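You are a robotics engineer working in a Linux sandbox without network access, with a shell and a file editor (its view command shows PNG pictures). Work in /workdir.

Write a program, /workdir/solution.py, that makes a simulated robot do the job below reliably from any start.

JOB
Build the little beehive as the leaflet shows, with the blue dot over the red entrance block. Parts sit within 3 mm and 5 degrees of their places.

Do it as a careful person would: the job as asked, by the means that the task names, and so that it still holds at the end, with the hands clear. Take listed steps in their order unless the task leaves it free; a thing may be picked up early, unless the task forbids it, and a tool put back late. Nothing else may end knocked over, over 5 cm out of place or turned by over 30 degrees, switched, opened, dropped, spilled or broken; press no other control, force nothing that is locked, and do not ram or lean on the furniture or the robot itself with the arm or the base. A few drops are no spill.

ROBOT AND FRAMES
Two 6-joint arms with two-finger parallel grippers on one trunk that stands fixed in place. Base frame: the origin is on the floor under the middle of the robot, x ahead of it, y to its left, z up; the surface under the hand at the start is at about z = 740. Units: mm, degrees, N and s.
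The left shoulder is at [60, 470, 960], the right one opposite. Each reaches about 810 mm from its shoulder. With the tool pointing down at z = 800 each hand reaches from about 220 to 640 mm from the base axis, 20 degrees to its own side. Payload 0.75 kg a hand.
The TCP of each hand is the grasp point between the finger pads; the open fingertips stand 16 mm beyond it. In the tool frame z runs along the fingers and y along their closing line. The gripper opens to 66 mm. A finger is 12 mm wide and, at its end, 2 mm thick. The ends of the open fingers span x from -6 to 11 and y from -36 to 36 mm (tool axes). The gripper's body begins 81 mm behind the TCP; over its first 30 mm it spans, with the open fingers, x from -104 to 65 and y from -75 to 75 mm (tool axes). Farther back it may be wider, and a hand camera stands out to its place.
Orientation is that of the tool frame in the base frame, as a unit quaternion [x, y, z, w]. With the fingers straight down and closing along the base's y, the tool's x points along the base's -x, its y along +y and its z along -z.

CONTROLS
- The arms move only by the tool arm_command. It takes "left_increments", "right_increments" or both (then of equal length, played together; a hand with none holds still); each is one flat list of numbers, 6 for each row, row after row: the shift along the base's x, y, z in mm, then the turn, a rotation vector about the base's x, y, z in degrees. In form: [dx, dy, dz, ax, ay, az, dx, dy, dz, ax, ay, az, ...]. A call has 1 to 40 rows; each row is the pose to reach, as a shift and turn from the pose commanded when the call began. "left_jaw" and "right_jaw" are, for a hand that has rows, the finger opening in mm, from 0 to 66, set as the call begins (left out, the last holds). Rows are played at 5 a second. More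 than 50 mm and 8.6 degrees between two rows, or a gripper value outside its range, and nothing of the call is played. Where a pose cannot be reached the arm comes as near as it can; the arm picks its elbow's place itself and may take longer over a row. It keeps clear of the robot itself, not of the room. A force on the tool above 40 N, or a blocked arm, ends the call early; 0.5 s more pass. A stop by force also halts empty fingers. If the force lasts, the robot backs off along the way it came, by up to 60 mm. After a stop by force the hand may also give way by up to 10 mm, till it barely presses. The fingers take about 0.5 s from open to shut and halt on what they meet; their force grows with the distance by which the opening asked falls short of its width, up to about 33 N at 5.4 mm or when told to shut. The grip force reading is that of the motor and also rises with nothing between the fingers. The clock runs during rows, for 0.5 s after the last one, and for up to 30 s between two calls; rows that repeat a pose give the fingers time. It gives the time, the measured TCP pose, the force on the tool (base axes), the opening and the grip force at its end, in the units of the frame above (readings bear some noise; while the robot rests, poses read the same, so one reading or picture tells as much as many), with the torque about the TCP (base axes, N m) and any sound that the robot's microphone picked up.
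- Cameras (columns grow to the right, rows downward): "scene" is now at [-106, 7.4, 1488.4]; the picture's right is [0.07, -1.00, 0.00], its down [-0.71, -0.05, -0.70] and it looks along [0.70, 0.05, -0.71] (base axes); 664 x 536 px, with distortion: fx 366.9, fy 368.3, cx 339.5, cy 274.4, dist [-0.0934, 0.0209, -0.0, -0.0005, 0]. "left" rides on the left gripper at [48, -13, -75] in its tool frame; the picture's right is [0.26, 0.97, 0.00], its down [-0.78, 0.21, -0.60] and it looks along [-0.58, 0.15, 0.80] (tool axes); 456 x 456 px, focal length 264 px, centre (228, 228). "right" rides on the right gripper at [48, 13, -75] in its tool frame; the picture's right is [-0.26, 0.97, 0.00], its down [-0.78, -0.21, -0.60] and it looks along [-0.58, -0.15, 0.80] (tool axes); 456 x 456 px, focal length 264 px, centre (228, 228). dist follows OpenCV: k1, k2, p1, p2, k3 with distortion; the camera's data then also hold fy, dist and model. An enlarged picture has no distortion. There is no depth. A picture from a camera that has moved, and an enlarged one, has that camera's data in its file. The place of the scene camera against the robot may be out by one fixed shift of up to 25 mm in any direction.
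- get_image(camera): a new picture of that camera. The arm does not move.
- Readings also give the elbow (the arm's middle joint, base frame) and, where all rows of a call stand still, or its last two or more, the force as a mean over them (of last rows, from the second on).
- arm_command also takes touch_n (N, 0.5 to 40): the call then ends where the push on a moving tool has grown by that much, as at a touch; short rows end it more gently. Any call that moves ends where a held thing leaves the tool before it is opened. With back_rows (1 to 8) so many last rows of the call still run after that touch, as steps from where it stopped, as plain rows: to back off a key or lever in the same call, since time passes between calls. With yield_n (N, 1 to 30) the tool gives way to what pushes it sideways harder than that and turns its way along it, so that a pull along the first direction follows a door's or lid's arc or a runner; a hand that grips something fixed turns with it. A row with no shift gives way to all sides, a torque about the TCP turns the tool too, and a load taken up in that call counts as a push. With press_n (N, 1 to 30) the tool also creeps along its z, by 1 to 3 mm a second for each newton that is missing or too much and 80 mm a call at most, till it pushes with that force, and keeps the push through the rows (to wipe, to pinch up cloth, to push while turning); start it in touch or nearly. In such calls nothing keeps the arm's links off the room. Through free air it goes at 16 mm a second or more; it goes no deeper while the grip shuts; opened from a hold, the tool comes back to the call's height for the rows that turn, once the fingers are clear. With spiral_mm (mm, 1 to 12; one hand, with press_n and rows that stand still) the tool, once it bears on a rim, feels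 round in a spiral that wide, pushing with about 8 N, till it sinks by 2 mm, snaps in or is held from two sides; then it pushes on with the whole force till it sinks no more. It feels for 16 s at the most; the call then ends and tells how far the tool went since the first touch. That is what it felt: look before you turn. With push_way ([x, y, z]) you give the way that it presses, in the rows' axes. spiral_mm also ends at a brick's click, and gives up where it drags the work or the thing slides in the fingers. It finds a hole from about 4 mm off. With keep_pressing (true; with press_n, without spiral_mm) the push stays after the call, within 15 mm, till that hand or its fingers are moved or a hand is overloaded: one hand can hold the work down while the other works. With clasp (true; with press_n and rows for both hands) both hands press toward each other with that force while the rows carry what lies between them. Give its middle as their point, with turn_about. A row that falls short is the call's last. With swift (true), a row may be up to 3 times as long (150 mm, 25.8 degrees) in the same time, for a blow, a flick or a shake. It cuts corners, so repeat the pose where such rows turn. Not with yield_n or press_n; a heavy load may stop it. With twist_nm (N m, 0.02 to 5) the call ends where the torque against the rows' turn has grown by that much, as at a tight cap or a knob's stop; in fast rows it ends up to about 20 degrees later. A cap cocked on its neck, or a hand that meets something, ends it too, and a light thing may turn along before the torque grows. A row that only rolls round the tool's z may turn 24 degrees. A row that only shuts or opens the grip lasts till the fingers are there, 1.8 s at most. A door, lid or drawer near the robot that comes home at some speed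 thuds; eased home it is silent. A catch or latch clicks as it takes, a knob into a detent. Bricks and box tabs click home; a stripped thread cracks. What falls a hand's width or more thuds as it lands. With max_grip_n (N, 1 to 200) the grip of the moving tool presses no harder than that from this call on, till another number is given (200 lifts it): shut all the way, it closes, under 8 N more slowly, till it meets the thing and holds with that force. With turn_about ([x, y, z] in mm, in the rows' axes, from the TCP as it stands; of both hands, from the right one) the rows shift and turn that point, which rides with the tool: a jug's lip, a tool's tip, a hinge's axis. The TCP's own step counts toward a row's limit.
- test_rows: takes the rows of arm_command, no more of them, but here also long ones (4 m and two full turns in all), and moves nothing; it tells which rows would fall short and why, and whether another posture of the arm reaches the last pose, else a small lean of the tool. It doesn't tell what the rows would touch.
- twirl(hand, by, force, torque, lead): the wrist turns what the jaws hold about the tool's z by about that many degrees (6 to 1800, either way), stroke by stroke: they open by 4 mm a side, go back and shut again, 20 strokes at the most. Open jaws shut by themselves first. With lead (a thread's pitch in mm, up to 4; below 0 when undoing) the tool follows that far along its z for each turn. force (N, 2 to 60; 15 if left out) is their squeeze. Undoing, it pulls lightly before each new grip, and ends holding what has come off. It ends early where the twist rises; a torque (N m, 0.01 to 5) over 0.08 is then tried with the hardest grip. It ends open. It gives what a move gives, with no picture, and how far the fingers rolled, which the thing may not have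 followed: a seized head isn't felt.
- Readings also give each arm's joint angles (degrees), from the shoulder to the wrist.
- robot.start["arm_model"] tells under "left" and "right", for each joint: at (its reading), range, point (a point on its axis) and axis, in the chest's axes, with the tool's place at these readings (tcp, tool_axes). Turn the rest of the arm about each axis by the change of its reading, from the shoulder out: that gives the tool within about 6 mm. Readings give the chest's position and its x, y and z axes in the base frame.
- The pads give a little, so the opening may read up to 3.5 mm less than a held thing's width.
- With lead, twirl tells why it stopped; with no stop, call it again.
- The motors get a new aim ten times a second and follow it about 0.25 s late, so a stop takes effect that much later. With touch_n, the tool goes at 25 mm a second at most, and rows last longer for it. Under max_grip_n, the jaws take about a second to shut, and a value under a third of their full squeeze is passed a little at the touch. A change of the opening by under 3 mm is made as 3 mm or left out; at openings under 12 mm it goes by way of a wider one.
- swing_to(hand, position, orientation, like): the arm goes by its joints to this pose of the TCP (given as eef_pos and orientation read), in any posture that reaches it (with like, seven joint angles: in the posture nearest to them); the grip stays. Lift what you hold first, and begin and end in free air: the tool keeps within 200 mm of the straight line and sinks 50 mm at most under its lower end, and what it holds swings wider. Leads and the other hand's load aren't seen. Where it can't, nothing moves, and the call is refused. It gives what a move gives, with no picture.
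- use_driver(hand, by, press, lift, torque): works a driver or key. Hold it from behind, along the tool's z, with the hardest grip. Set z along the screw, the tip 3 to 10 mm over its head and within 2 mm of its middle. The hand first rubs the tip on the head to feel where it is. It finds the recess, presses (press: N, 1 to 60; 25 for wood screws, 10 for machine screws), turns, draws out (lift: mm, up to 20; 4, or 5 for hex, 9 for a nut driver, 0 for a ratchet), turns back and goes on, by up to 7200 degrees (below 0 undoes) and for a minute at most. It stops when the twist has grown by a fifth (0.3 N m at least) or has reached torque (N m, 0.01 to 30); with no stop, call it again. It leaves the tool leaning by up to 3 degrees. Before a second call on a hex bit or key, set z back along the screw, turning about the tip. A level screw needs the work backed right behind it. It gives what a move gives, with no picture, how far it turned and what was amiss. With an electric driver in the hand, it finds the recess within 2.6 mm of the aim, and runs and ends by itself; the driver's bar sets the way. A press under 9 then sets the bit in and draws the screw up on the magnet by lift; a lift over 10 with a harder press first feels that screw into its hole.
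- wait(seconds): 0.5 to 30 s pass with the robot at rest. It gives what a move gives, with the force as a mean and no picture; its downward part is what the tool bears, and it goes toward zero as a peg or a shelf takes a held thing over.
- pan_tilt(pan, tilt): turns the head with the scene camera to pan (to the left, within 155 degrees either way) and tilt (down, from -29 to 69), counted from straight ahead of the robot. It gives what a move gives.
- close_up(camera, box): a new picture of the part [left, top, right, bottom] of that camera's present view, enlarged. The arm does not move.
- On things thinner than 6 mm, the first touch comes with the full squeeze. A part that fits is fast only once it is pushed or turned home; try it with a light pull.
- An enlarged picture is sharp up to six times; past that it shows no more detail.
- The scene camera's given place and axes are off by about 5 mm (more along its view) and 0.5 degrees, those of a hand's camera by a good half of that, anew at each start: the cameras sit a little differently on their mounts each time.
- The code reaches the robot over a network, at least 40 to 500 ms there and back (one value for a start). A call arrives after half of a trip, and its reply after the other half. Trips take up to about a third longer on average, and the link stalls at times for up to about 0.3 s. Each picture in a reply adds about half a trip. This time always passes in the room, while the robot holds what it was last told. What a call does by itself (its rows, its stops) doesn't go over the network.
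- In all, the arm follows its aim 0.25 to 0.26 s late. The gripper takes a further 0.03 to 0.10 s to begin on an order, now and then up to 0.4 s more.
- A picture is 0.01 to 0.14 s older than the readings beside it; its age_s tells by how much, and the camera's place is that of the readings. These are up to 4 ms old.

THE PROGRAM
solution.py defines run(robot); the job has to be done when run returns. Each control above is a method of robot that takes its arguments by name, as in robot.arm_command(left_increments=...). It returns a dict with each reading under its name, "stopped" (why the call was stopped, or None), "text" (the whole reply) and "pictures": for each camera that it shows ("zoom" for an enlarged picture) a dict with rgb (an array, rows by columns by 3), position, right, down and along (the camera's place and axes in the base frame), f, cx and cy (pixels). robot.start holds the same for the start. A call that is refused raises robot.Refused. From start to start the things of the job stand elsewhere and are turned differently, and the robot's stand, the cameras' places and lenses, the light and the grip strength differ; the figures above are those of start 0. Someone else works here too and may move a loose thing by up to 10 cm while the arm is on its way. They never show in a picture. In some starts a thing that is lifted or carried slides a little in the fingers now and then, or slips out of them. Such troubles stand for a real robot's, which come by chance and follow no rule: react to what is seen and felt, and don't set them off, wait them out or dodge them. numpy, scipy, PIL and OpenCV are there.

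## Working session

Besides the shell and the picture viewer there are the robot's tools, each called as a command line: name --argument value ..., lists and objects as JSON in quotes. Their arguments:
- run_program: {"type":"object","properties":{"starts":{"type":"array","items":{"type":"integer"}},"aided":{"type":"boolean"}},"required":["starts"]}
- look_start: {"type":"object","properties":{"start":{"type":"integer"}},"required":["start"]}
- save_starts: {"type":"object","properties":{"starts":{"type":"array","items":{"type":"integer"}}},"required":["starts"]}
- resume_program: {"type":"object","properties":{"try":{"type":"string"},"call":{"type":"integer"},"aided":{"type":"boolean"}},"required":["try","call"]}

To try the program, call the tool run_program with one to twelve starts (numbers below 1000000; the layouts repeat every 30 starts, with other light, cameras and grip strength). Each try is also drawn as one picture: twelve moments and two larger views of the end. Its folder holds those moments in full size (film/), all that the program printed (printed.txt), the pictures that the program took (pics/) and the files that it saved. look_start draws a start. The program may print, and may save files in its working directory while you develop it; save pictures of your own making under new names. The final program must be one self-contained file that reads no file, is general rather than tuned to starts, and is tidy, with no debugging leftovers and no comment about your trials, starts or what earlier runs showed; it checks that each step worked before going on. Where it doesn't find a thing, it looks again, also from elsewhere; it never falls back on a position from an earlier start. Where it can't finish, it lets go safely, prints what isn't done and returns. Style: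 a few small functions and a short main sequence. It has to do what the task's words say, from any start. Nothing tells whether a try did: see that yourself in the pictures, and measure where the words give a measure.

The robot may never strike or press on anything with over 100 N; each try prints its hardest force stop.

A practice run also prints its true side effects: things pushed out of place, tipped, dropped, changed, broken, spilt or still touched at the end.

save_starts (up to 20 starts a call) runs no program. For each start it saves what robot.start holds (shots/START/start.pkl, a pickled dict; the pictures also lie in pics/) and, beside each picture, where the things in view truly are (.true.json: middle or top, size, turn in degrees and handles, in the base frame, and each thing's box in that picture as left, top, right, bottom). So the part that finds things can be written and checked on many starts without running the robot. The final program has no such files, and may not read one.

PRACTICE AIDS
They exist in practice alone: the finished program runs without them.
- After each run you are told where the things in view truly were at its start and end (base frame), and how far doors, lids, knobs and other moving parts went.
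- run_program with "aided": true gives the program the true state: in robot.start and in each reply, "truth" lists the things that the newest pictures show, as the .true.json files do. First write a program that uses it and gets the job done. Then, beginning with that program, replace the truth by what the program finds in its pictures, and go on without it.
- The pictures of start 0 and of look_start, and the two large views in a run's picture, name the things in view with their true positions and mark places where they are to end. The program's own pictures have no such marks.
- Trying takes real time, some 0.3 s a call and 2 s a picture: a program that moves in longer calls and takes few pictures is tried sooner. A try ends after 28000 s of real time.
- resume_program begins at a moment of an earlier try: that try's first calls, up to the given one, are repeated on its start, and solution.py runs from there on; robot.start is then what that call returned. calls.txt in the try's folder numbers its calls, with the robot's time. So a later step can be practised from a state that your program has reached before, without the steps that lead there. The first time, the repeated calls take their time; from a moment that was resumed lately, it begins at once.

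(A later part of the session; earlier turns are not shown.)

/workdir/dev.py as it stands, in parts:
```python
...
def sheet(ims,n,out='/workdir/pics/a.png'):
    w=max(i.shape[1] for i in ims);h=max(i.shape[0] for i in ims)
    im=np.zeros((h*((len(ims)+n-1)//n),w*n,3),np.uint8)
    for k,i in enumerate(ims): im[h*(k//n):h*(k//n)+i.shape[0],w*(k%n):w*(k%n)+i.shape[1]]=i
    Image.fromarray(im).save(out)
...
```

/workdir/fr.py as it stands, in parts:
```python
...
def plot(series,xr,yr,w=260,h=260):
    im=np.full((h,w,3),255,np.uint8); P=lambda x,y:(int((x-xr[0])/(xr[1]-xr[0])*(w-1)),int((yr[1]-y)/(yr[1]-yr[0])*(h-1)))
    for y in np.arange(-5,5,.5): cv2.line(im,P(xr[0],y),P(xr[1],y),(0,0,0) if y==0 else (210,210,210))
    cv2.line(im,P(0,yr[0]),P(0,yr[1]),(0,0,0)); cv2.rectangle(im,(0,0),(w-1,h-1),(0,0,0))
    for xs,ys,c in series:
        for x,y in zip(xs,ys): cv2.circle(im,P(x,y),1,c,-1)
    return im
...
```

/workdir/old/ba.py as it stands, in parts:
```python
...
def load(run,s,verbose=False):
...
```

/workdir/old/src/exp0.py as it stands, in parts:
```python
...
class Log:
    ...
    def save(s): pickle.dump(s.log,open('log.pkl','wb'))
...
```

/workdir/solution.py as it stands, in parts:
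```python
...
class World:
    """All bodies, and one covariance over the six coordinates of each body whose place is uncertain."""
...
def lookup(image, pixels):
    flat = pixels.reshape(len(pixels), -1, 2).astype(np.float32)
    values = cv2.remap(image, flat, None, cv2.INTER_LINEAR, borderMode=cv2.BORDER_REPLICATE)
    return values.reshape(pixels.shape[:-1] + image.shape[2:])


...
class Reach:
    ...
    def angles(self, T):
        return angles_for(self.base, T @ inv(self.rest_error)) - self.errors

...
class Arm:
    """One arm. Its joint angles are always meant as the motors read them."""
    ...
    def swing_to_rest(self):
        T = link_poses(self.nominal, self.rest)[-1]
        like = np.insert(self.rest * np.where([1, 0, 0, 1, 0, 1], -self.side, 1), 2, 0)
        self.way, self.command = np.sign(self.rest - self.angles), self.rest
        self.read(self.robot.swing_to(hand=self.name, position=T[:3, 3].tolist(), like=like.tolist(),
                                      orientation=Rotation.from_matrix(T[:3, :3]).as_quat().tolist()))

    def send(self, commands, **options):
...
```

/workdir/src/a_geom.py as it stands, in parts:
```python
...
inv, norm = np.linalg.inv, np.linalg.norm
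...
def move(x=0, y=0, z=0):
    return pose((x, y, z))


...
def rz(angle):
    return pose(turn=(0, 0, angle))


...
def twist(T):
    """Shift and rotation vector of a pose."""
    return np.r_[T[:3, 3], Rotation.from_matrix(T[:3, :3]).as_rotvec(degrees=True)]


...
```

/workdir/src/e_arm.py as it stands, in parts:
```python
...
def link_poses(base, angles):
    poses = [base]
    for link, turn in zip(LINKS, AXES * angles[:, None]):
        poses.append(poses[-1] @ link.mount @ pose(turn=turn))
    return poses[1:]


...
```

```bash
cd /workdir && cat src/[a-e]_*.py > solution.py && cat >> solution.py <<'EOF'

def run(robot):
    import pickle, time, os
    world=World(); arms=[Arm(robot,world,n) for n in ('left','right')]
    for a in arms[::-1]: a.swing_to_rest()
    a=arms[0]; L=[]
    q0=np.array([-35.6,25,80,-1.4,60,-34])
    a.send(spaced_(a.command,q0))
    def note(tag,r): L.append((tag,a.command.copy(),a.angles.copy(),np.delete(r['left_joint angles'],2)*[-1,1,1,-1,1,-1],r['time']))
    last={}
    read=a.read
    def rd(r): last['r']=r; read(r)
    a.read=rd
    def go(tag,cs): a.send(cs); note(tag,last['r'])
    def wait(tag,s=1.5): a.read(robot.wait(seconds=s)); note(tag+'w',last['r'])
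    d=np.array([.33,.65,.4,.15,.12,.3]); g=np.random.default_rng(1)
    go('0',[q0-2]*2+[q0-1,q0,q0])
    for s in (1,-1):
        for k in range(36): go('A',[a.command+s*.06]*2)
    for s in (1,-1):
        for k in range(18): go('B',[a.command+s*.15]*2); wait('B')
    for n in (2,8):
        for k in range(14):
            t=q0+g.uniform(-.5,.5,6)
            go(f'C{n}',[t-2*d-1]*3+[t-1+u for u in np.linspace(0,1,n)]+[t]); wait(f'C{n}')
    for n in (1,2):
        for k in range(16):
            t=q0+g.uniform(-.3,.3,6)
            go(f'D{n}',[t+(-1)**i*(d+e) for i,e in enumerate(np.linspace(.45,-.1,12)) for _ in range(n)]+[t])
    for e in (.2,.4):
        go('0',[q0-3]*2+[q0-2,q0-1,q0-1])
        for k in range(25):
            t=a.command+g.uniform(0,.2,6); go(f'E{e}',[t+e,t,t])
    pickle.dump(L,open('exp.pkl','wb'))
    print(os.cpu_count(),cv2.getNumThreads(),{k:v for k,v in os.environ.items() if 'THREAD' in k},np.__version__,cv2.__version__)
    im=np.random.rand(500,600,3).astype(np.float32); px=np.random.rand(300,29,29,2)*400; M=np.random.rand(200,200); M=M@M.T
    def bench():
        out=[]
        for f in (lambda:lookup(im,px),lambda:np.linalg.eigh(M),lambda:np.random.rand(3000,3)@np.random.rand(3,300)):
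            t,w=time.process_time(),time.time()
            for _ in range(100): f()
            out.append((round(time.process_time()-t,2),round(time.time()-w,2)))
        print(out)
    bench(); cv2.setNumThreads(1); bench()
def spaced_(a,b): return list(np.linspace(a,b,40)[1:])
EOF
```

```text
(no output)
```

run_program --starts '[2,4,9]' --aided true

```text
start 2: the program crashed; ended at 357 s after 191 calls; force stops 0; side effects: none; picture: runs/009_start2/film.png
truly, at the start (base frame, mm): hive floor middle [473.0, 167.0, 766.0], turned -6.0 degrees; entrance block middle [327.0, 277.0, 748.0], turned -84.0 degrees; hive box middle [594.0, 389.0, 795.0], turned -93.0 degrees; queen screen middle [531.0, -176.0, 813.0], turned -98.0 degrees; bee feeder middle [486.0, -375.0, 797.0], turned -113.0 degrees; comb frame middle [558.0, 26.0, 803.0], turned -98.0 degrees; comb frame middle [553.0, -14.0, 803.0], turned -98.0 degrees; comb frame middle [547.0, -53.0, 803.0], turned -98.0 degrees; comb frame middle [542.0, -93.0, 803.0], turned -98.0 degrees; comb frame middle [537.0, -133.0, 803.0], turned -98.0 degrees; cover board middle [356.0, -70.0, 754.0], turned -95.0 degrees; hive roof middle [407.0, 462.0, 778.0], turned -89.0 degrees; comb rack middle [545.0, -73.0, 755.0], turned -98.0 degrees; beehive leaflet middle [739.0, 26.0, 873.0], turned -97.0 degrees
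truly, at the end (base frame, mm): hive floor middle [473.0, 167.0, 766.0], turned -6.0 degrees; entrance block middle [327.0, 277.0, 748.0], turned -84.0 degrees; hive box middle [594.0, 389.0, 795.0], turned -93.0 degrees; queen screen middle [531.0, -176.0, 813.0], turned -98.0 degrees; bee feeder middle [486.0, -375.0, 797.0], turned -113.0 degrees; comb frame middle [558.0, 26.0, 803.0], turned -98.0 degrees; comb frame middle [553.0, -14.0, 803.0], turned -98.0 degrees; comb frame middle [547.0, -53.0, 803.0], turned -98.0 degrees; comb frame middle [542.0, -93.0, 803.0], turned -98.0 degrees; comb frame middle [537.0, -133.0, 803.0], turned -98.0 degrees; cover board middle [356.0, -70.0, 754.0], turned -95.0 degrees; hive roof middle [407.0, 462.0, 778.0], turned -89.0 degrees; comb rack middle [545.0, -73.0, 755.0], turned -98.0 degrees; beehive leaflet middle [739.0, 26.0, 873.0], turned -97.0 degrees
Traceback (most recent call last):
  File "solution.py", line 750, in run
    go(f'C{n}',[t-2*d-1]*3+[t-1+u for u in np.linspace(0,1,n)]+[t]); wait(f'C{n}')
    ~~^^^^^^^^^^^^^^^^^^^^^^^^^^^^^^^^^^^^^^^^^^^^^^^^^^^^^^^^^^^^^
  File "solution.py", line 739, in go
    def go(tag,cs): a.send(cs); note(tag,last['r'])
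                    ~~~~~~^^^^
  File "solution.py", line 686, in send
    reply = self.robot.arm_command(**{self.name + '_increments': np.array(rows).tolist()}, **options)
Refused: row 1 steps farther than a row can; nothing moved

start 4: the program crashed; ended at 315 s after 191 calls; force stops 0; side effects: none; picture: runs/009_start4/film.png
truly, at the start (base frame, mm): hive floor middle [438.0, 223.0, 766.0], turned -23.0 degrees; entrance block middle [259.0, 215.0, 748.0], turned -76.0 degrees; hive box middle [498.0, 492.0, 795.0], turned -86.0 degrees; queen screen middle [517.0, -166.0, 813.0], turned -81.0 degrees; bee feeder middle [337.0, -220.0, 797.0], turned 77.0 degrees; comb frame middle [487.0, 36.0, 803.0], turned -81.0 degrees; comb frame middle [493.0, -4.0, 803.0], turned -81.0 degrees; comb frame middle [499.0, -44.0, 803.0], turned -81.0 degrees; comb frame middle [505.0, -83.0, 803.0], turned -81.0 degrees; comb frame middle [511.0, -123.0, 803.0], turned -81.0 degrees; cover board middle [307.0, -31.0, 754.0], turned -89.0 degrees; hive roof middle [294.0, 514.0, 778.0], turned -87.0 degrees; comb rack middle [502.0, -63.0, 755.0], turned -81.0 degrees
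truly, at the end (base frame, mm): hive floor middle [438.0, 223.0, 766.0], turned -23.0 degrees; entrance block middle [259.0, 215.0, 748.0], turned -76.0 degrees; hive box middle [498.0, 492.0, 795.0], turned -86.0 degrees; queen screen middle [517.0, -166.0, 813.0], turned -81.0 degrees; bee feeder middle [337.0, -220.0, 797.0], turned 77.0 degrees; comb frame middle [487.0, 36.0, 803.0], turned -81.0 degrees; comb frame middle [493.0, -4.0, 803.0], turned -81.0 degrees; comb frame middle [499.0, -44.0, 803.0], turned -81.0 degrees; comb frame middle [505.0, -83.0, 803.0], turned -81.0 degrees; comb frame middle [511.0, -123.0, 803.0], turned -81.0 degrees; cover board middle [307.0, -31.0, 754.0], turned -89.0 degrees; hive roof middle [294.0, 514.0, 778.0], turned -87.0 degrees; beehive leaflet middle [736.0, 208.0, 873.0], turned -84.0 degrees; comb rack middle [502.0, -63.0, 755.0], turned -81.0 degrees
Traceback (most recent call last):
  File "solution.py", line 750, in run
    go(f'C{n}',[t-2*d-1]*3+[t-1+u for u in np.linspace(0,1,n)]+[t]); wait(f'C{n}')
    ~~^^^^^^^^^^^^^^^^^^^^^^^^^^^^^^^^^^^^^^^^^^^^^^^^^^^^^^^^^^^^^
  File "solution.py", line 739, in go
    def go(tag,cs): a.send(cs); note(tag,last['r'])
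                    ~~~~~~^^^^
  File "solution.py", line 686, in send
    reply = self.robot.arm_command(**{self.name + '_increments': np.array(rows).tolist()}, **options)
Refused: row 1 steps farther than a row can; nothing moved

start 9: the program crashed; ended at 302 s after 191 calls; force stops 0; side effects: none; picture: runs/009_start9/film.png
truly, at the start (base frame, mm): hive floor middle [452.0, 141.0, 766.0], turned -179.0 degrees; entrance block middle [253.0, 49.0, 748.0], turned 67.0 degrees; hive box middle [578.0, 440.0, 795.0], turned 167.0 degrees; queen screen middle [437.0, -233.0, 813.0], turned -85.0 degrees; bee feeder middle [279.0, -370.0, 797.0], turned 91.0 degrees; comb frame middle [418.0, -30.0, 803.0], turned -85.0 degrees; comb frame middle [422.0, -70.0, 803.0], turned -85.0 degrees; comb frame middle [425.0, -110.0, 803.0], turned -85.0 degrees; comb frame middle [429.0, -150.0, 803.0], turned -85.0 degrees; comb frame middle [433.0, -190.0, 803.0], turned -85.0 degrees; cover board middle [257.0, -120.0, 754.0], turned -92.0 degrees; hive roof middle [327.0, 411.0, 778.0], turned -101.0 degrees; comb rack middle [427.0, -130.0, 755.0], turned -85.0 degrees
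truly, at the end (base frame, mm): hive floor middle [452.0, 141.0, 766.0], turned -179.0 degrees; entrance block middle [253.0, 49.0, 748.0], turned 67.0 degrees; hive box middle [578.0, 440.0, 795.0], turned 167.0 degrees; queen screen middle [437.0, -233.0, 813.0], turned -85.0 degrees; bee feeder middle [279.0, -370.0, 797.0], turned 91.0 degrees; comb frame middle [418.0, -30.0, 803.0], turned -85.0 degrees; comb frame middle [422.0, -70.0, 803.0], turned -85.0 degrees; comb frame middle [425.0, -110.0, 803.0], turned -85.0 degrees; comb frame middle [429.0, -150.0, 803.0], turned -85.0 degrees; comb frame middle [433.0, -190.0, 803.0], turned -85.0 degrees; cover board middle [257.0, -120.0, 754.0], turned -92.0 degrees; hive roof middle [327.0, 411.0, 778.0], turned -101.0 degrees; beehive leaflet middle [731.0, 71.0, 873.0], turned -90.0 degrees; comb rack middle [427.0, -130.0, 755.0], turned -85.0 degrees
Traceback (most recent call last):
  File "solution.py", line 750, in run
    go(f'C{n}',[t-2*d-1]*3+[t-1+u for u in np.linspace(0,1,n)]+[t]); wait(f'C{n}')
    ~~^^^^^^^^^^^^^^^^^^^^^^^^^^^^^^^^^^^^^^^^^^^^^^^^^^^^^^^^^^^^^
  File "solution.py", line 739, in go
    def go(tag,cs): a.send(cs); note(tag,last['r'])
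                    ~~~~~~^^^^
  File "solution.py", line 686, in send
    reply = self.robot.arm_command(**{self.name + '_increments': np.array(rows).tolist()}, **options)
Refused: row 1 steps farther than a row can; nothing moved
```

```bash
cd /workdir && python - <<'EOF'
s=open('solution.py').read()
s=s.replace("    def go(tag,cs): a.send(cs); note(tag,last['r'])","""    def go(tag,cs):
        if np.abs(cs[0]-a.command).max()>1.8: cs=list(np.linspace(a.command,cs[0],4)[1:3])+cs
        a.send(cs); note(tag,last['r']); pickle.dump(L,open('exp.pkl','wb'))""")
open('solution.py','w').write(s)
EOF
cp solution.py old/exp1.py
```

```text
(no output)
```

run_program --starts '[4,9]' --aided true

```text
start 4: the program ran to its end; ended at 582 s after 288 calls; force stops 0; side effects: none; picture: runs/010_start4/film.png
truly, at the start (base frame, mm): hive floor middle [438.0, 223.0, 766.0], turned -23.0 degrees; entrance block middle [259.0, 215.0, 748.0], turned -76.0 degrees; hive box middle [498.0, 492.0, 795.0], turned -86.0 degrees; queen screen middle [517.0, -166.0, 813.0], turned -81.0 degrees; bee feeder middle [337.0, -220.0, 797.0], turned 77.0 degrees; comb frame middle [487.0, 36.0, 803.0], turned -81.0 degrees; comb frame middle [493.0, -4.0, 803.0], turned -81.0 degrees; comb frame middle [499.0, -44.0, 803.0], turned -81.0 degrees; comb frame middle [505.0, -83.0, 803.0], turned -81.0 degrees; comb frame middle [511.0, -123.0, 803.0], turned -81.0 degrees; cover board middle [307.0, -31.0, 754.0], turned -89.0 degrees; hive roof middle [294.0, 514.0, 778.0], turned -87.0 degrees; comb rack middle [502.0, -63.0, 755.0], turned -81.0 degrees
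truly, at the end (base frame, mm): hive floor middle [438.0, 223.0, 766.0], turned -23.0 degrees; entrance block middle [259.0, 215.0, 748.0], turned -76.0 degrees; hive box middle [498.0, 492.0, 795.0], turned -86.0 degrees; queen screen middle [517.0, -166.0, 813.0], turned -81.0 degrees; bee feeder middle [337.0, -220.0, 797.0], turned 77.0 degrees; comb frame middle [487.0, 36.0, 803.0], turned -81.0 degrees; comb frame middle [493.0, -4.0, 803.0], turned -81.0 degrees; comb frame middle [499.0, -44.0, 803.0], turned -81.0 degrees; comb frame middle [505.0, -83.0, 803.0], turned -81.0 degrees; comb frame middle [511.0, -123.0, 803.0], turned -81.0 degrees; cover board middle [307.0, -31.0, 754.0], turned -89.0 degrees; hive roof middle [294.0, 514.0, 778.0], turned -87.0 degrees; beehive leaflet middle [736.0, 208.0, 873.0], turned -84.0 degrees; comb rack middle [502.0, -63.0, 755.0], turned -81.0 degrees
2 2 {'OPENBLAS_NUM_THREADS': '1', 'OMP_NUM_THREADS': '1'} 2.3.5 4.12.0
[(0.28, 0.15), (0.31, 0.32), (0.04, 0.04)]
[(0.28, 0.28), (0.34, 0.39), (0.04, 0.04)]

start 9: the program ran to its end; ended at 560 s after 288 calls; force stops 0; side effects: none; picture: runs/010_start9/film.png
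truly, at the start (base frame, mm): hive floor middle [452.0, 141.0, 766.0], turned -179.0 degrees; entrance block middle [253.0, 49.0, 748.0], turned 67.0 degrees; hive box middle [578.0, 440.0, 795.0], turned 167.0 degrees; queen screen middle [437.0, -233.0, 813.0], turned -85.0 degrees; bee feeder middle [279.0, -370.0, 797.0], turned 91.0 degrees; comb frame middle [418.0, -30.0, 803.0], turned -85.0 degrees; comb frame middle [422.0, -70.0, 803.0], turned -85.0 degrees; comb frame middle [425.0, -110.0, 803.0], turned -85.0 degrees; comb frame middle [429.0, -150.0, 803.0], turned -85.0 degrees; comb frame middle [433.0, -190.0, 803.0], turned -85.0 degrees; cover board middle [257.0, -120.0, 754.0], turned -92.0 degrees; hive roof middle [327.0, 411.0, 778.0], turned -101.0 degrees; comb rack middle [427.0, -130.0, 755.0], turned -85.0 degrees
truly, at the end (base frame, mm): hive floor middle [452.0, 141.0, 766.0], turned -179.0 degrees; entrance block middle [253.0, 49.0, 748.0], turned 67.0 degrees; hive box middle [578.0, 440.0, 795.0], turned 167.0 degrees; queen screen middle [437.0, -233.0, 813.0], turned -85.0 degrees; bee feeder middle [279.0, -370.0, 797.0], turned 91.0 degrees; comb frame middle [418.0, -30.0, 803.0], turned -85.0 degrees; comb frame middle [422.0, -70.0, 803.0], turned -85.0 degrees; comb frame middle [425.0, -110.0, 803.0], turned -85.0 degrees; comb frame middle [429.0, -150.0, 803.0], turned -85.0 degrees; comb frame middle [433.0, -190.0, 803.0], turned -85.0 degrees; cover board middle [257.0, -120.0, 754.0], turned -92.0 degrees; hive roof middle [327.0, 411.0, 778.0], turned -101.0 degrees; beehive leaflet middle [731.0, 71.0, 873.0], turned -90.0 degrees; comb rack middle [427.0, -130.0, 755.0], turned -85.0 degrees
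2 2 {'OPENBLAS_NUM_THREADS': '1', 'OMP_NUM_THREADS': '1'} 2.3.5 4.12.0
[(0.3, 0.16), (0.34, 0.34), (0.04, 0.04)]
[(0.28, 0.28), (0.33, 0.33), (0.03, 0.03)]
```

```bash
cd /workdir && cat > fr3.py <<'EOF'
__name__='x'
exec(open('fr.py').read())
ims=[]
for run in ('runs/010_start4','runs/010_start9'):
    L=pickle.load(open(run+'/exp.pkl','rb')); tags=np.array([l[0] for l in L]); C,Q,J=(np.array([l[k] for l in L]) for k in (1,2,3))
    J=J+(Q-J).mean(0)
    print(run,'Q-J',(Q-J).std(0))
    for t in dict.fromkeys(tags):
        m=tags==t; print(t.ljust(5),'mean',(C-J)[m].mean(0),'stdJ',(C-J)[m][2:].std(0),'stdQ',(C-Q)[m][2:].std(0))
    i=np.flatnonzero(tags=='Bw'); print('creep',np.abs(J[i]-J[i-1]).mean(0))
    m=np.flatnonzero((tags=='A')|(tags=='B')|(tags=='Bw'))
    for k in range(6): ims.append(plot([(range(len(m)),C[m,k]-C[m[0],k],(0,0,0)),(range(len(m)),Q[m,k]-Q[m[0],k],(255,0,0)),(range(len(m)),J[m,k]-Q[m[0],k],(0,0,255))],(0,len(m)),(-.3,2.8),480,330))
sheet(ims,3)
EOF
python fr3.py
```

```text
runs/010_start4 Q-J [0.04 0.04 0.07 0.06 0.08 0.08]
0     mean [ 0.34 -0.56 -0.2  -0.    0.09  0.54] stdJ [0. 0. 0. 0. 0. 0.] stdQ [0. 0. 0. 0. 0. 0.]
A     mean [ 0.03 -0.98 -0.57  0.01 -0.04 -0.09] stdJ [0.29 0.6  0.29 0.21 0.19 0.2 ] stdQ [0.28 0.6  0.27 0.2  0.2  0.22]
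B     mean [-0.   -1.17 -0.6   0.   -0.05 -0.02] stdJ [0.31 0.61 0.28 0.15 0.21 0.33] stdQ [0.31 0.61 0.29 0.17 0.24 0.33]
Bw    mean [-0.   -1.17 -0.6   0.01 -0.04 -0.01] stdJ [0.31 0.61 0.28 0.15 0.22 0.32] stdQ [0.31 0.61 0.29 0.16 0.25 0.33]
C2    mean [ 0.22 -0.45 -0.15  0.17  0.    0.35] stdJ [0.07 0.08 0.17 0.07 0.11 0.14] stdQ [0.06 0.07 0.19 0.08 0.13 0.14]
C2w   mean [ 0.22 -0.47 -0.16  0.16 -0.02  0.33] stdJ [0.07 0.07 0.18 0.07 0.11 0.15] stdQ [0.06 0.08 0.19 0.08 0.13 0.15]
C8    mean [ 0.36 -0.43 -0.32  0.01  0.14  0.4 ] stdJ [0.06 0.1  0.11 0.12 0.11 0.11] stdQ [0.04 0.13 0.15 0.12 0.15 0.08]
C8w   mean [ 0.36 -0.43 -0.32  0.01  0.14  0.4 ] stdJ [0.06 0.1  0.11 0.12 0.11 0.11] stdQ [0.04 0.13 0.15 0.12 0.15 0.08]
D1    mean [-0.05 -1.28 -0.59  0.02 -0.03 -0.  ] stdJ [0.08 0.13 0.11 0.07 0.15 0.11] stdQ [0.06 0.13 0.11 0.08 0.19 0.14]
D2    mean [-0.01 -1.24 -0.58  0.07 -0.03  0.04] stdJ [0.04 0.06 0.13 0.07 0.12 0.15] stdQ [0.03 0.07 0.17 0.09 0.17 0.18]
E0.2  mean [ 0.22 -0.71 -0.33 -0.04 -0.15  0.21] stdJ [0.07 0.08 0.15 0.1  0.14 0.12] stdQ [0.05 0.08 0.16 0.11 0.14 0.14]
E0.4  mean [ 0.1  -0.8  -0.37 -0.   -0.24  0.07] stdJ [0.03 0.07 0.11 0.09 0.12 0.11] stdQ [0.04 0.07 0.12 0.11 0.16 0.11]
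creep [0.   0.   0.   0.   0.01 0.  ]
runs/010_start9 Q-J [0.04 0.04 0.07 0.06 0.07 0.08]
0     mean [ 0.17 -0.39 -0.26  0.17 -0.01  0.4 ] stdJ [0. 0. 0. 0. 0. 0.] stdQ [0. 0. 0. 0. 0. 0.]
A     mean [ 0.02 -0.95 -0.53  0.01 -0.06 -0.02] stdJ [0.27 0.6  0.2  0.12 0.19 0.32] stdQ [0.28 0.61 0.19 0.14 0.2  0.32]
B     mean [-0.   -1.22 -0.58  0.01 -0.02  0.04] stdJ [0.27 0.62 0.21 0.15 0.23 0.32] stdQ [0.26 0.63 0.21 0.17 0.24 0.29]
Bw    mean [-0.   -1.22 -0.58  0.01 -0.02  0.04] stdJ [0.27 0.62 0.21 0.16 0.23 0.32] stdQ [0.26 0.63 0.2  0.17 0.25 0.29]
C2    mean [ 0.17 -0.42 -0.28  0.12  0.09  0.34] stdJ [0.08 0.11 0.16 0.11 0.14 0.2 ] stdQ [0.08 0.11 0.17 0.13 0.15 0.21]
C2w   mean [ 0.17 -0.43 -0.31  0.11  0.08  0.33] stdJ [0.08 0.1  0.17 0.09 0.13 0.19] stdQ [0.07 0.11 0.2  0.09 0.16 0.17]
C8    mean [ 0.29 -0.5  -0.28  0.08 -0.    0.44] stdJ [0.03 0.11 0.13 0.1  0.22 0.11] stdQ [0.05 0.12 0.13 0.09 0.26 0.12]
C8w   mean [ 0.28 -0.51 -0.28  0.08 -0.    0.43] stdJ [0.04 0.11 0.13 0.1  0.22 0.11] stdQ [0.04 0.12 0.13 0.09 0.26 0.12]
D1    mean [-0.05 -1.27 -0.57  0.03  0.01 -0.02] stdJ [0.05 0.17 0.09 0.09 0.19 0.1 ] stdQ [0.05 0.16 0.1  0.11 0.18 0.11]
D2    mean [ 0.   -1.22 -0.52  0.03  0.14  0.01] stdJ [0.04 0.06 0.13 0.07 0.14 0.12] stdQ [0.04 0.07 0.13 0.09 0.15 0.12]
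E0.2  mean [ 0.19 -0.73 -0.32 -0.06 -0.12  0.27] stdJ [0.06 0.08 0.12 0.09 0.11 0.12] stdQ [0.05 0.07 0.13 0.07 0.13 0.15]
E0.4  mean [ 0.07 -0.81 -0.46 -0.09 -0.13  0.06] stdJ [0.06 0.06 0.12 0.12 0.14 0.15] stdQ [0.06 0.05 0.11 0.11 0.15 0.15]
creep [0.01 0.   0.   0.01 0.01 0.  ]
```

View /workdir/pics/a.png

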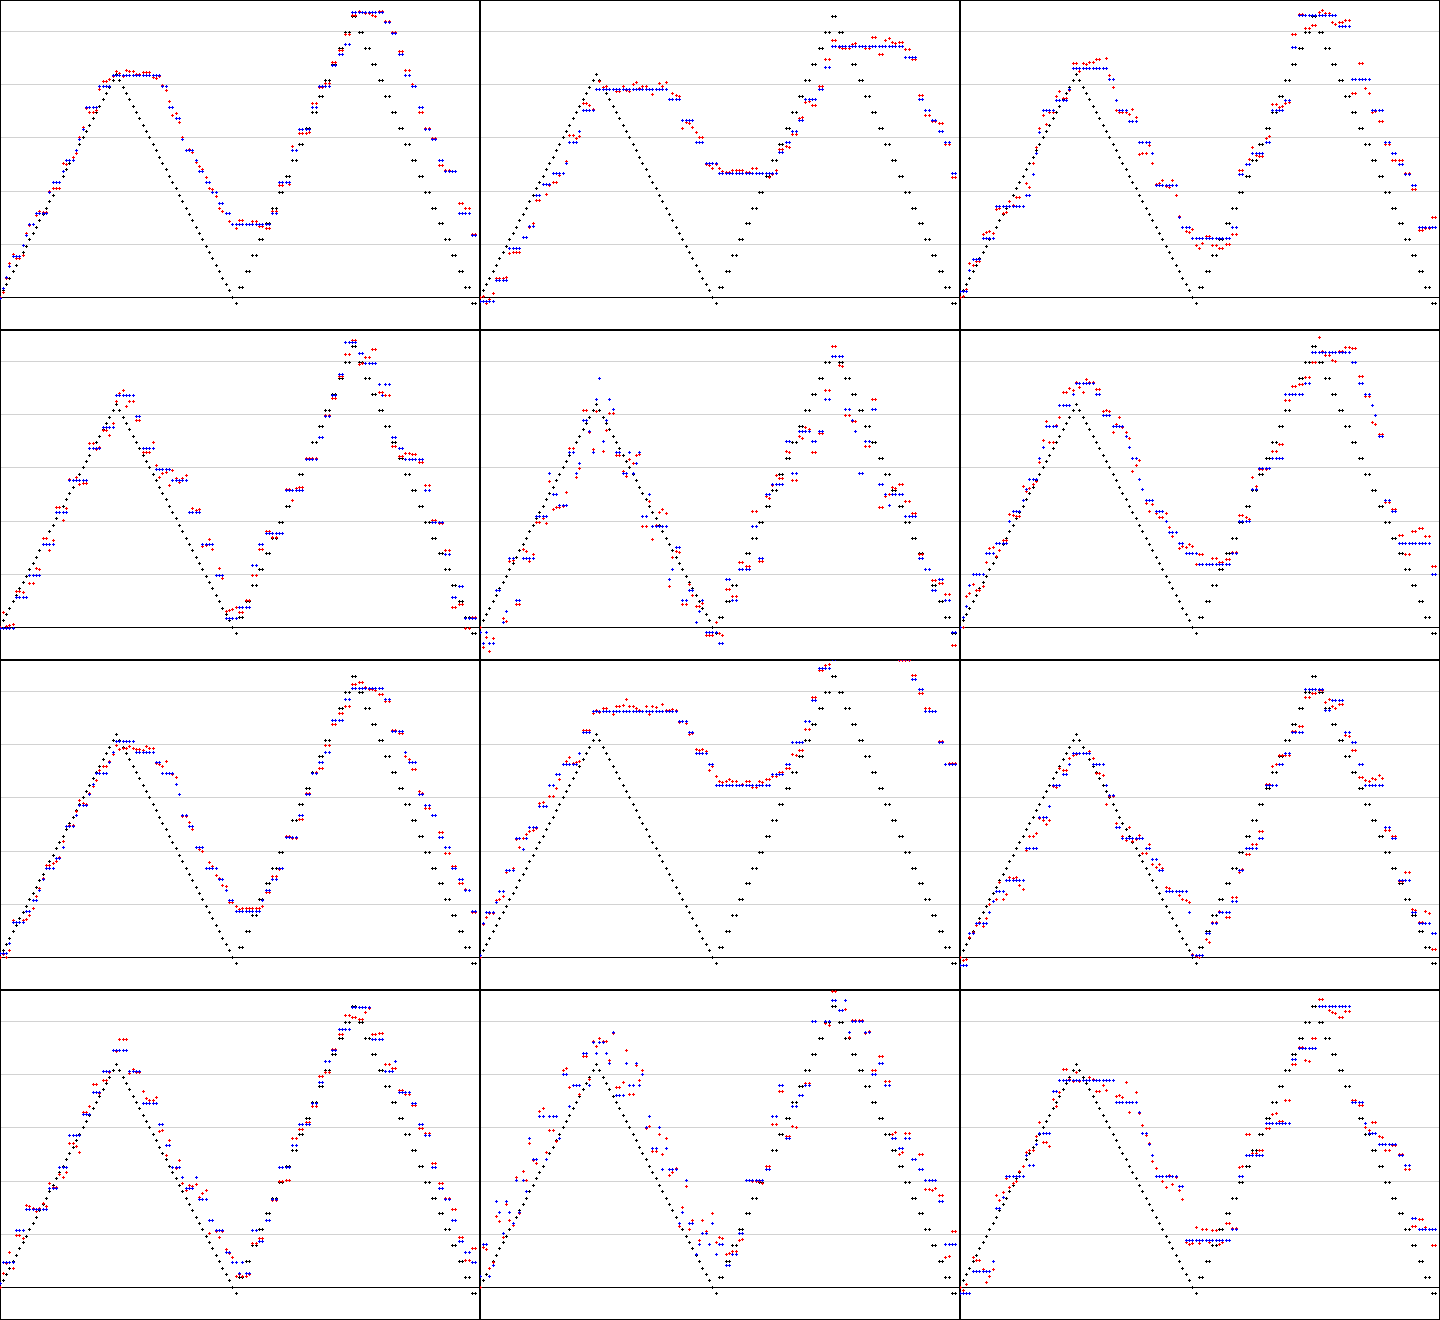

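```bash
cd /workdir && cat > fr4.py <<'EOF'
__name__='x'
exec(open('fr.py').read())
N=move(60,470,960)
for run in ('runs/010_start4','runs/010_start9'):
    L=pickle.load(open(run+'/exp.pkl','rb')); tags=np.array([l[0] for l in L]); C,Q,J=(np.array([l[k] for l in L]) for k in (1,2,3))
    iA=np.flatnonzero(tags=='A'); iB=np.flatnonzero(tags=='B')
    for t,m in [('Aup',iA[3:36]),('Bup',iB[9:18])]+[(t,np.flatnonzero(tags==t)[1:]) for t in ('C2','C8','D1','D2','E0.2','E0.4')]:
        off=(C-Q)[m].mean(0); E=[]
        for c,q in zip(C[m],Q[m]):
            A,B=link_poses(N,c-off)[-1],link_poses(N,q)[-1]; R=rz(-c[0])[:3,:3]
            E.append(np.r_[R@(B-A)[:3,3],R@twist(B@inv(A))[3:]])
        E=np.array(E); print(t.ljust(5),E.std(0),'lag1',((E[1:]*E[:-1]).mean(0)/E.var(0)))
EOF
python fr4.py
```

```text
Aup   [0.66 0.48 0.76 0.09 0.22 0.08] lag1 [0.35 0.32 0.34 0.18 0.16 0.51]
Bup   [0.41 0.32 0.53 0.07 0.15 0.12] lag1 [ 0.06 -0.51  0.15  0.42  0.48  0.16]
C2    [0.57 0.49 0.54 0.07 0.08 0.11] lag1 [0.64 0.08 0.12 0.34 0.14 0.25]
C8    [0.27 0.28 0.5  0.1  0.12 0.06] lag1 [-0.08 -0.11  0.04  0.37  0.05 -0.48]
D1    [0.61 0.64 1.49 0.07 0.23 0.13] lag1 [-0.22 -0.23 -0.12 -0.28 -0.23  0.01]
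D2    [0.47 0.29 0.66 0.08 0.11 0.15] lag1 [-0.13 -0.05  0.21  0.05 -0.33 -0.25]
E0.2  [0.67 0.5  0.62 0.09 0.15 0.13] lag1 [0.47 0.48 0.69 0.29 0.16 0.72]
E0.4  [0.6  0.38 0.36 0.1  0.14 0.1 ] lag1 [0.36 0.1  0.18 0.27 0.22 0.22]
Aup   [0.58 0.48 0.77 0.09 0.19 0.14] lag1 [-0.08  0.54  0.35  0.19 -0.17  0.5 ]
Bup   [0.66 0.39 0.74 0.06 0.27 0.09] lag1 [ 0.12  0.22  0.26 -0.27  0.29  0.28]
C2    [0.5  0.44 0.4  0.13 0.15 0.17] lag1 [-0.28  0.36  0.24 -0.27 -0.33  0.01]
C8    [0.83 0.43 1.18 0.09 0.32 0.13] lag1 [-0.3  -0.25 -0.2  -0.43 -0.08 -0.39]
D1    [0.84 0.52 1.31 0.1  0.24 0.1 ] lag1 [-0.31 -0.25 -0.29  0.25 -0.61 -0.23]
D2    [0.69 0.44 1.04 0.09 0.2  0.11] lag1 [-0.13  0.32 -0.08  0.18 -0.16  0.09]
E0.2  [0.46 0.45 0.73 0.06 0.11 0.12] lag1 [0.17 0.19 0.3  0.24 0.21 0.5 ]
E0.4  [0.8  0.62 0.59 0.09 0.19 0.11] lag1 [ 0.27 -0.19  0.27 -0.    0.21  0.42]
```

```bash
cd /workdir && grep -h errors runs/008_*/log.txt | cut -c1-130; python - <<'EOF'
from PIL import Image
import numpy as np,glob
fs=['runs/008_start4/pics/082_zoom.png','runs/008_start4/pics/105_zoom.png','runs/008_start9/pics/057_zoom.png']
ims=[Image.open(f).convert('RGB') for f in fs]
ims=[ims[0].crop((100,200,360,400)).resize((780,600),Image.BICUBIC),ims[1].resize((600,600))]
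Image.fromarray(np.hstack(ims)).save('pics/a.png')
EOF
```

```text
 251   777 left errors [-1.   0.4 -0.4  3.4 -0.5  3.1] base [ 8.1 -4.5  0.7  0.3 -0.  -0. ] sag [0.06, -0.86, -0.14, 0.07, 0.29, -
 251   777 right errors [ 0.4  0.2 -0.4 -1.7  2.2 -2.7] base [15.7  0.2 -0.1 -0.1  0.1 -0. ] sag [-0.12, -1.2, -0.32, 0.66, 0.1, -
 422   928 left errors [-1.1  0.  -0.3  3.5 -0.8 -0.9] base [ 4.2 -6.  -0.4  0.2  0.1  0. ] sag [0.08, -0.82, -0.86, 0.24, -0.02, 
 422   928 right errors [-0.6 -0.   0.3  1.4 -2.4 -0.4] base [-1.  -4.8  1.3 -0.  -0.1 -0. ] sag [-0.02, -1.08, -0.96, 0.37, 0.2, 
 340   764 left errors [ 0.2 -0.2  0.4  1.5  2.3 -2.1] base [17.6  8.3  1.1  0.3  0.1 -0. ] sag [0.04, -1.31, -1.07, -0.15, 0.25, 
 340   764 right errors [ 0.  -0.2 -0.5  1.4 -1.7 -3.8] base [9.2 8.3 0.4 0.1 0.5 0. ] sag [-0.11, -0.95, -0.48, 0.68, -0.01, -0.2Traceback (most recent call last):
  File "<stdin>", line 4, in <module>
    fp = builtins.open(filename, "rb")
FileNotFoundError: [Errno 2] No such file or directory: 'runs/008_start4/pics/082_zoom.png'
```

View /workdir/pics/a.png

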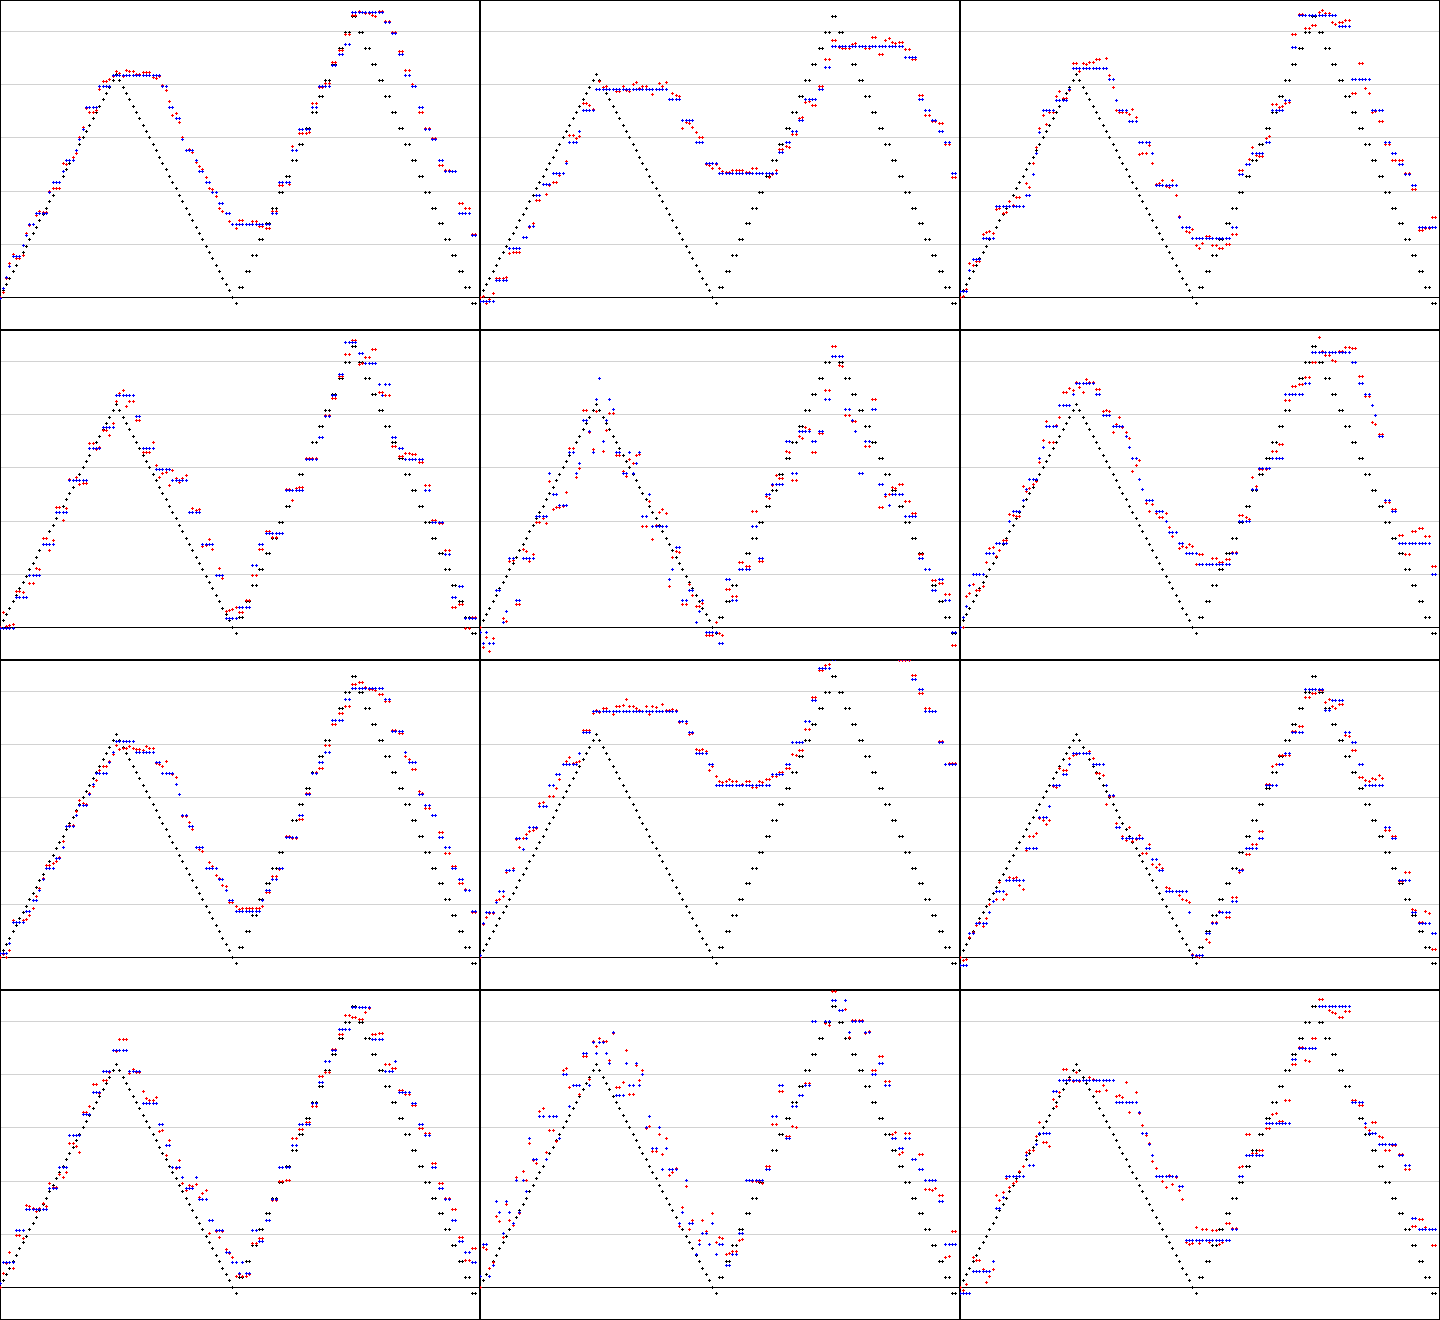

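```bash
cd /workdir && cat >> dv.py <<'EOF'
def pics_of(run):
    run=glob.glob('/workdir/runs/*'+run)[0]; rec=pickle.load(open(run+'/rec.pkl','rb')); fs=sorted((f for f in glob.glob(run+'/pics/*.png') if '/000_' not in f),key=lambda f:int(os.path.basename(f).split('_')[0])); out={}; n=0
    for name,kw,r in rec[1:]:
        if not isinstance(r,dict): continue
        n+=1
        if r.get('pictures') and fs: out[n]=dict(list(r['pictures'].values())[0],file=fs.pop(0),camera=kw['camera'],n=n,truth=r.get('truth'))
    return out
def load(p): return dict(p,rgb=np.array(Image.open(p['file']).convert('RGB')))
EOF
python - <<'EOF'
exec(open('dv.py').read())
P=pics_of('008_start4'); ims=[Image.open(P[n]['file']).convert('RGB') for n in (82,105)]
print(load(P[82])['rgb'].sum(),P[82]['sum'])
Image.fromarray(np.hstack([ims[0].crop((100,200,360,400)).resize((780,600),Image.BICUBIC),ims[1].resize((600,600))])).save('pics/a.png')
EOF
```

```text
67427951 67427951
```

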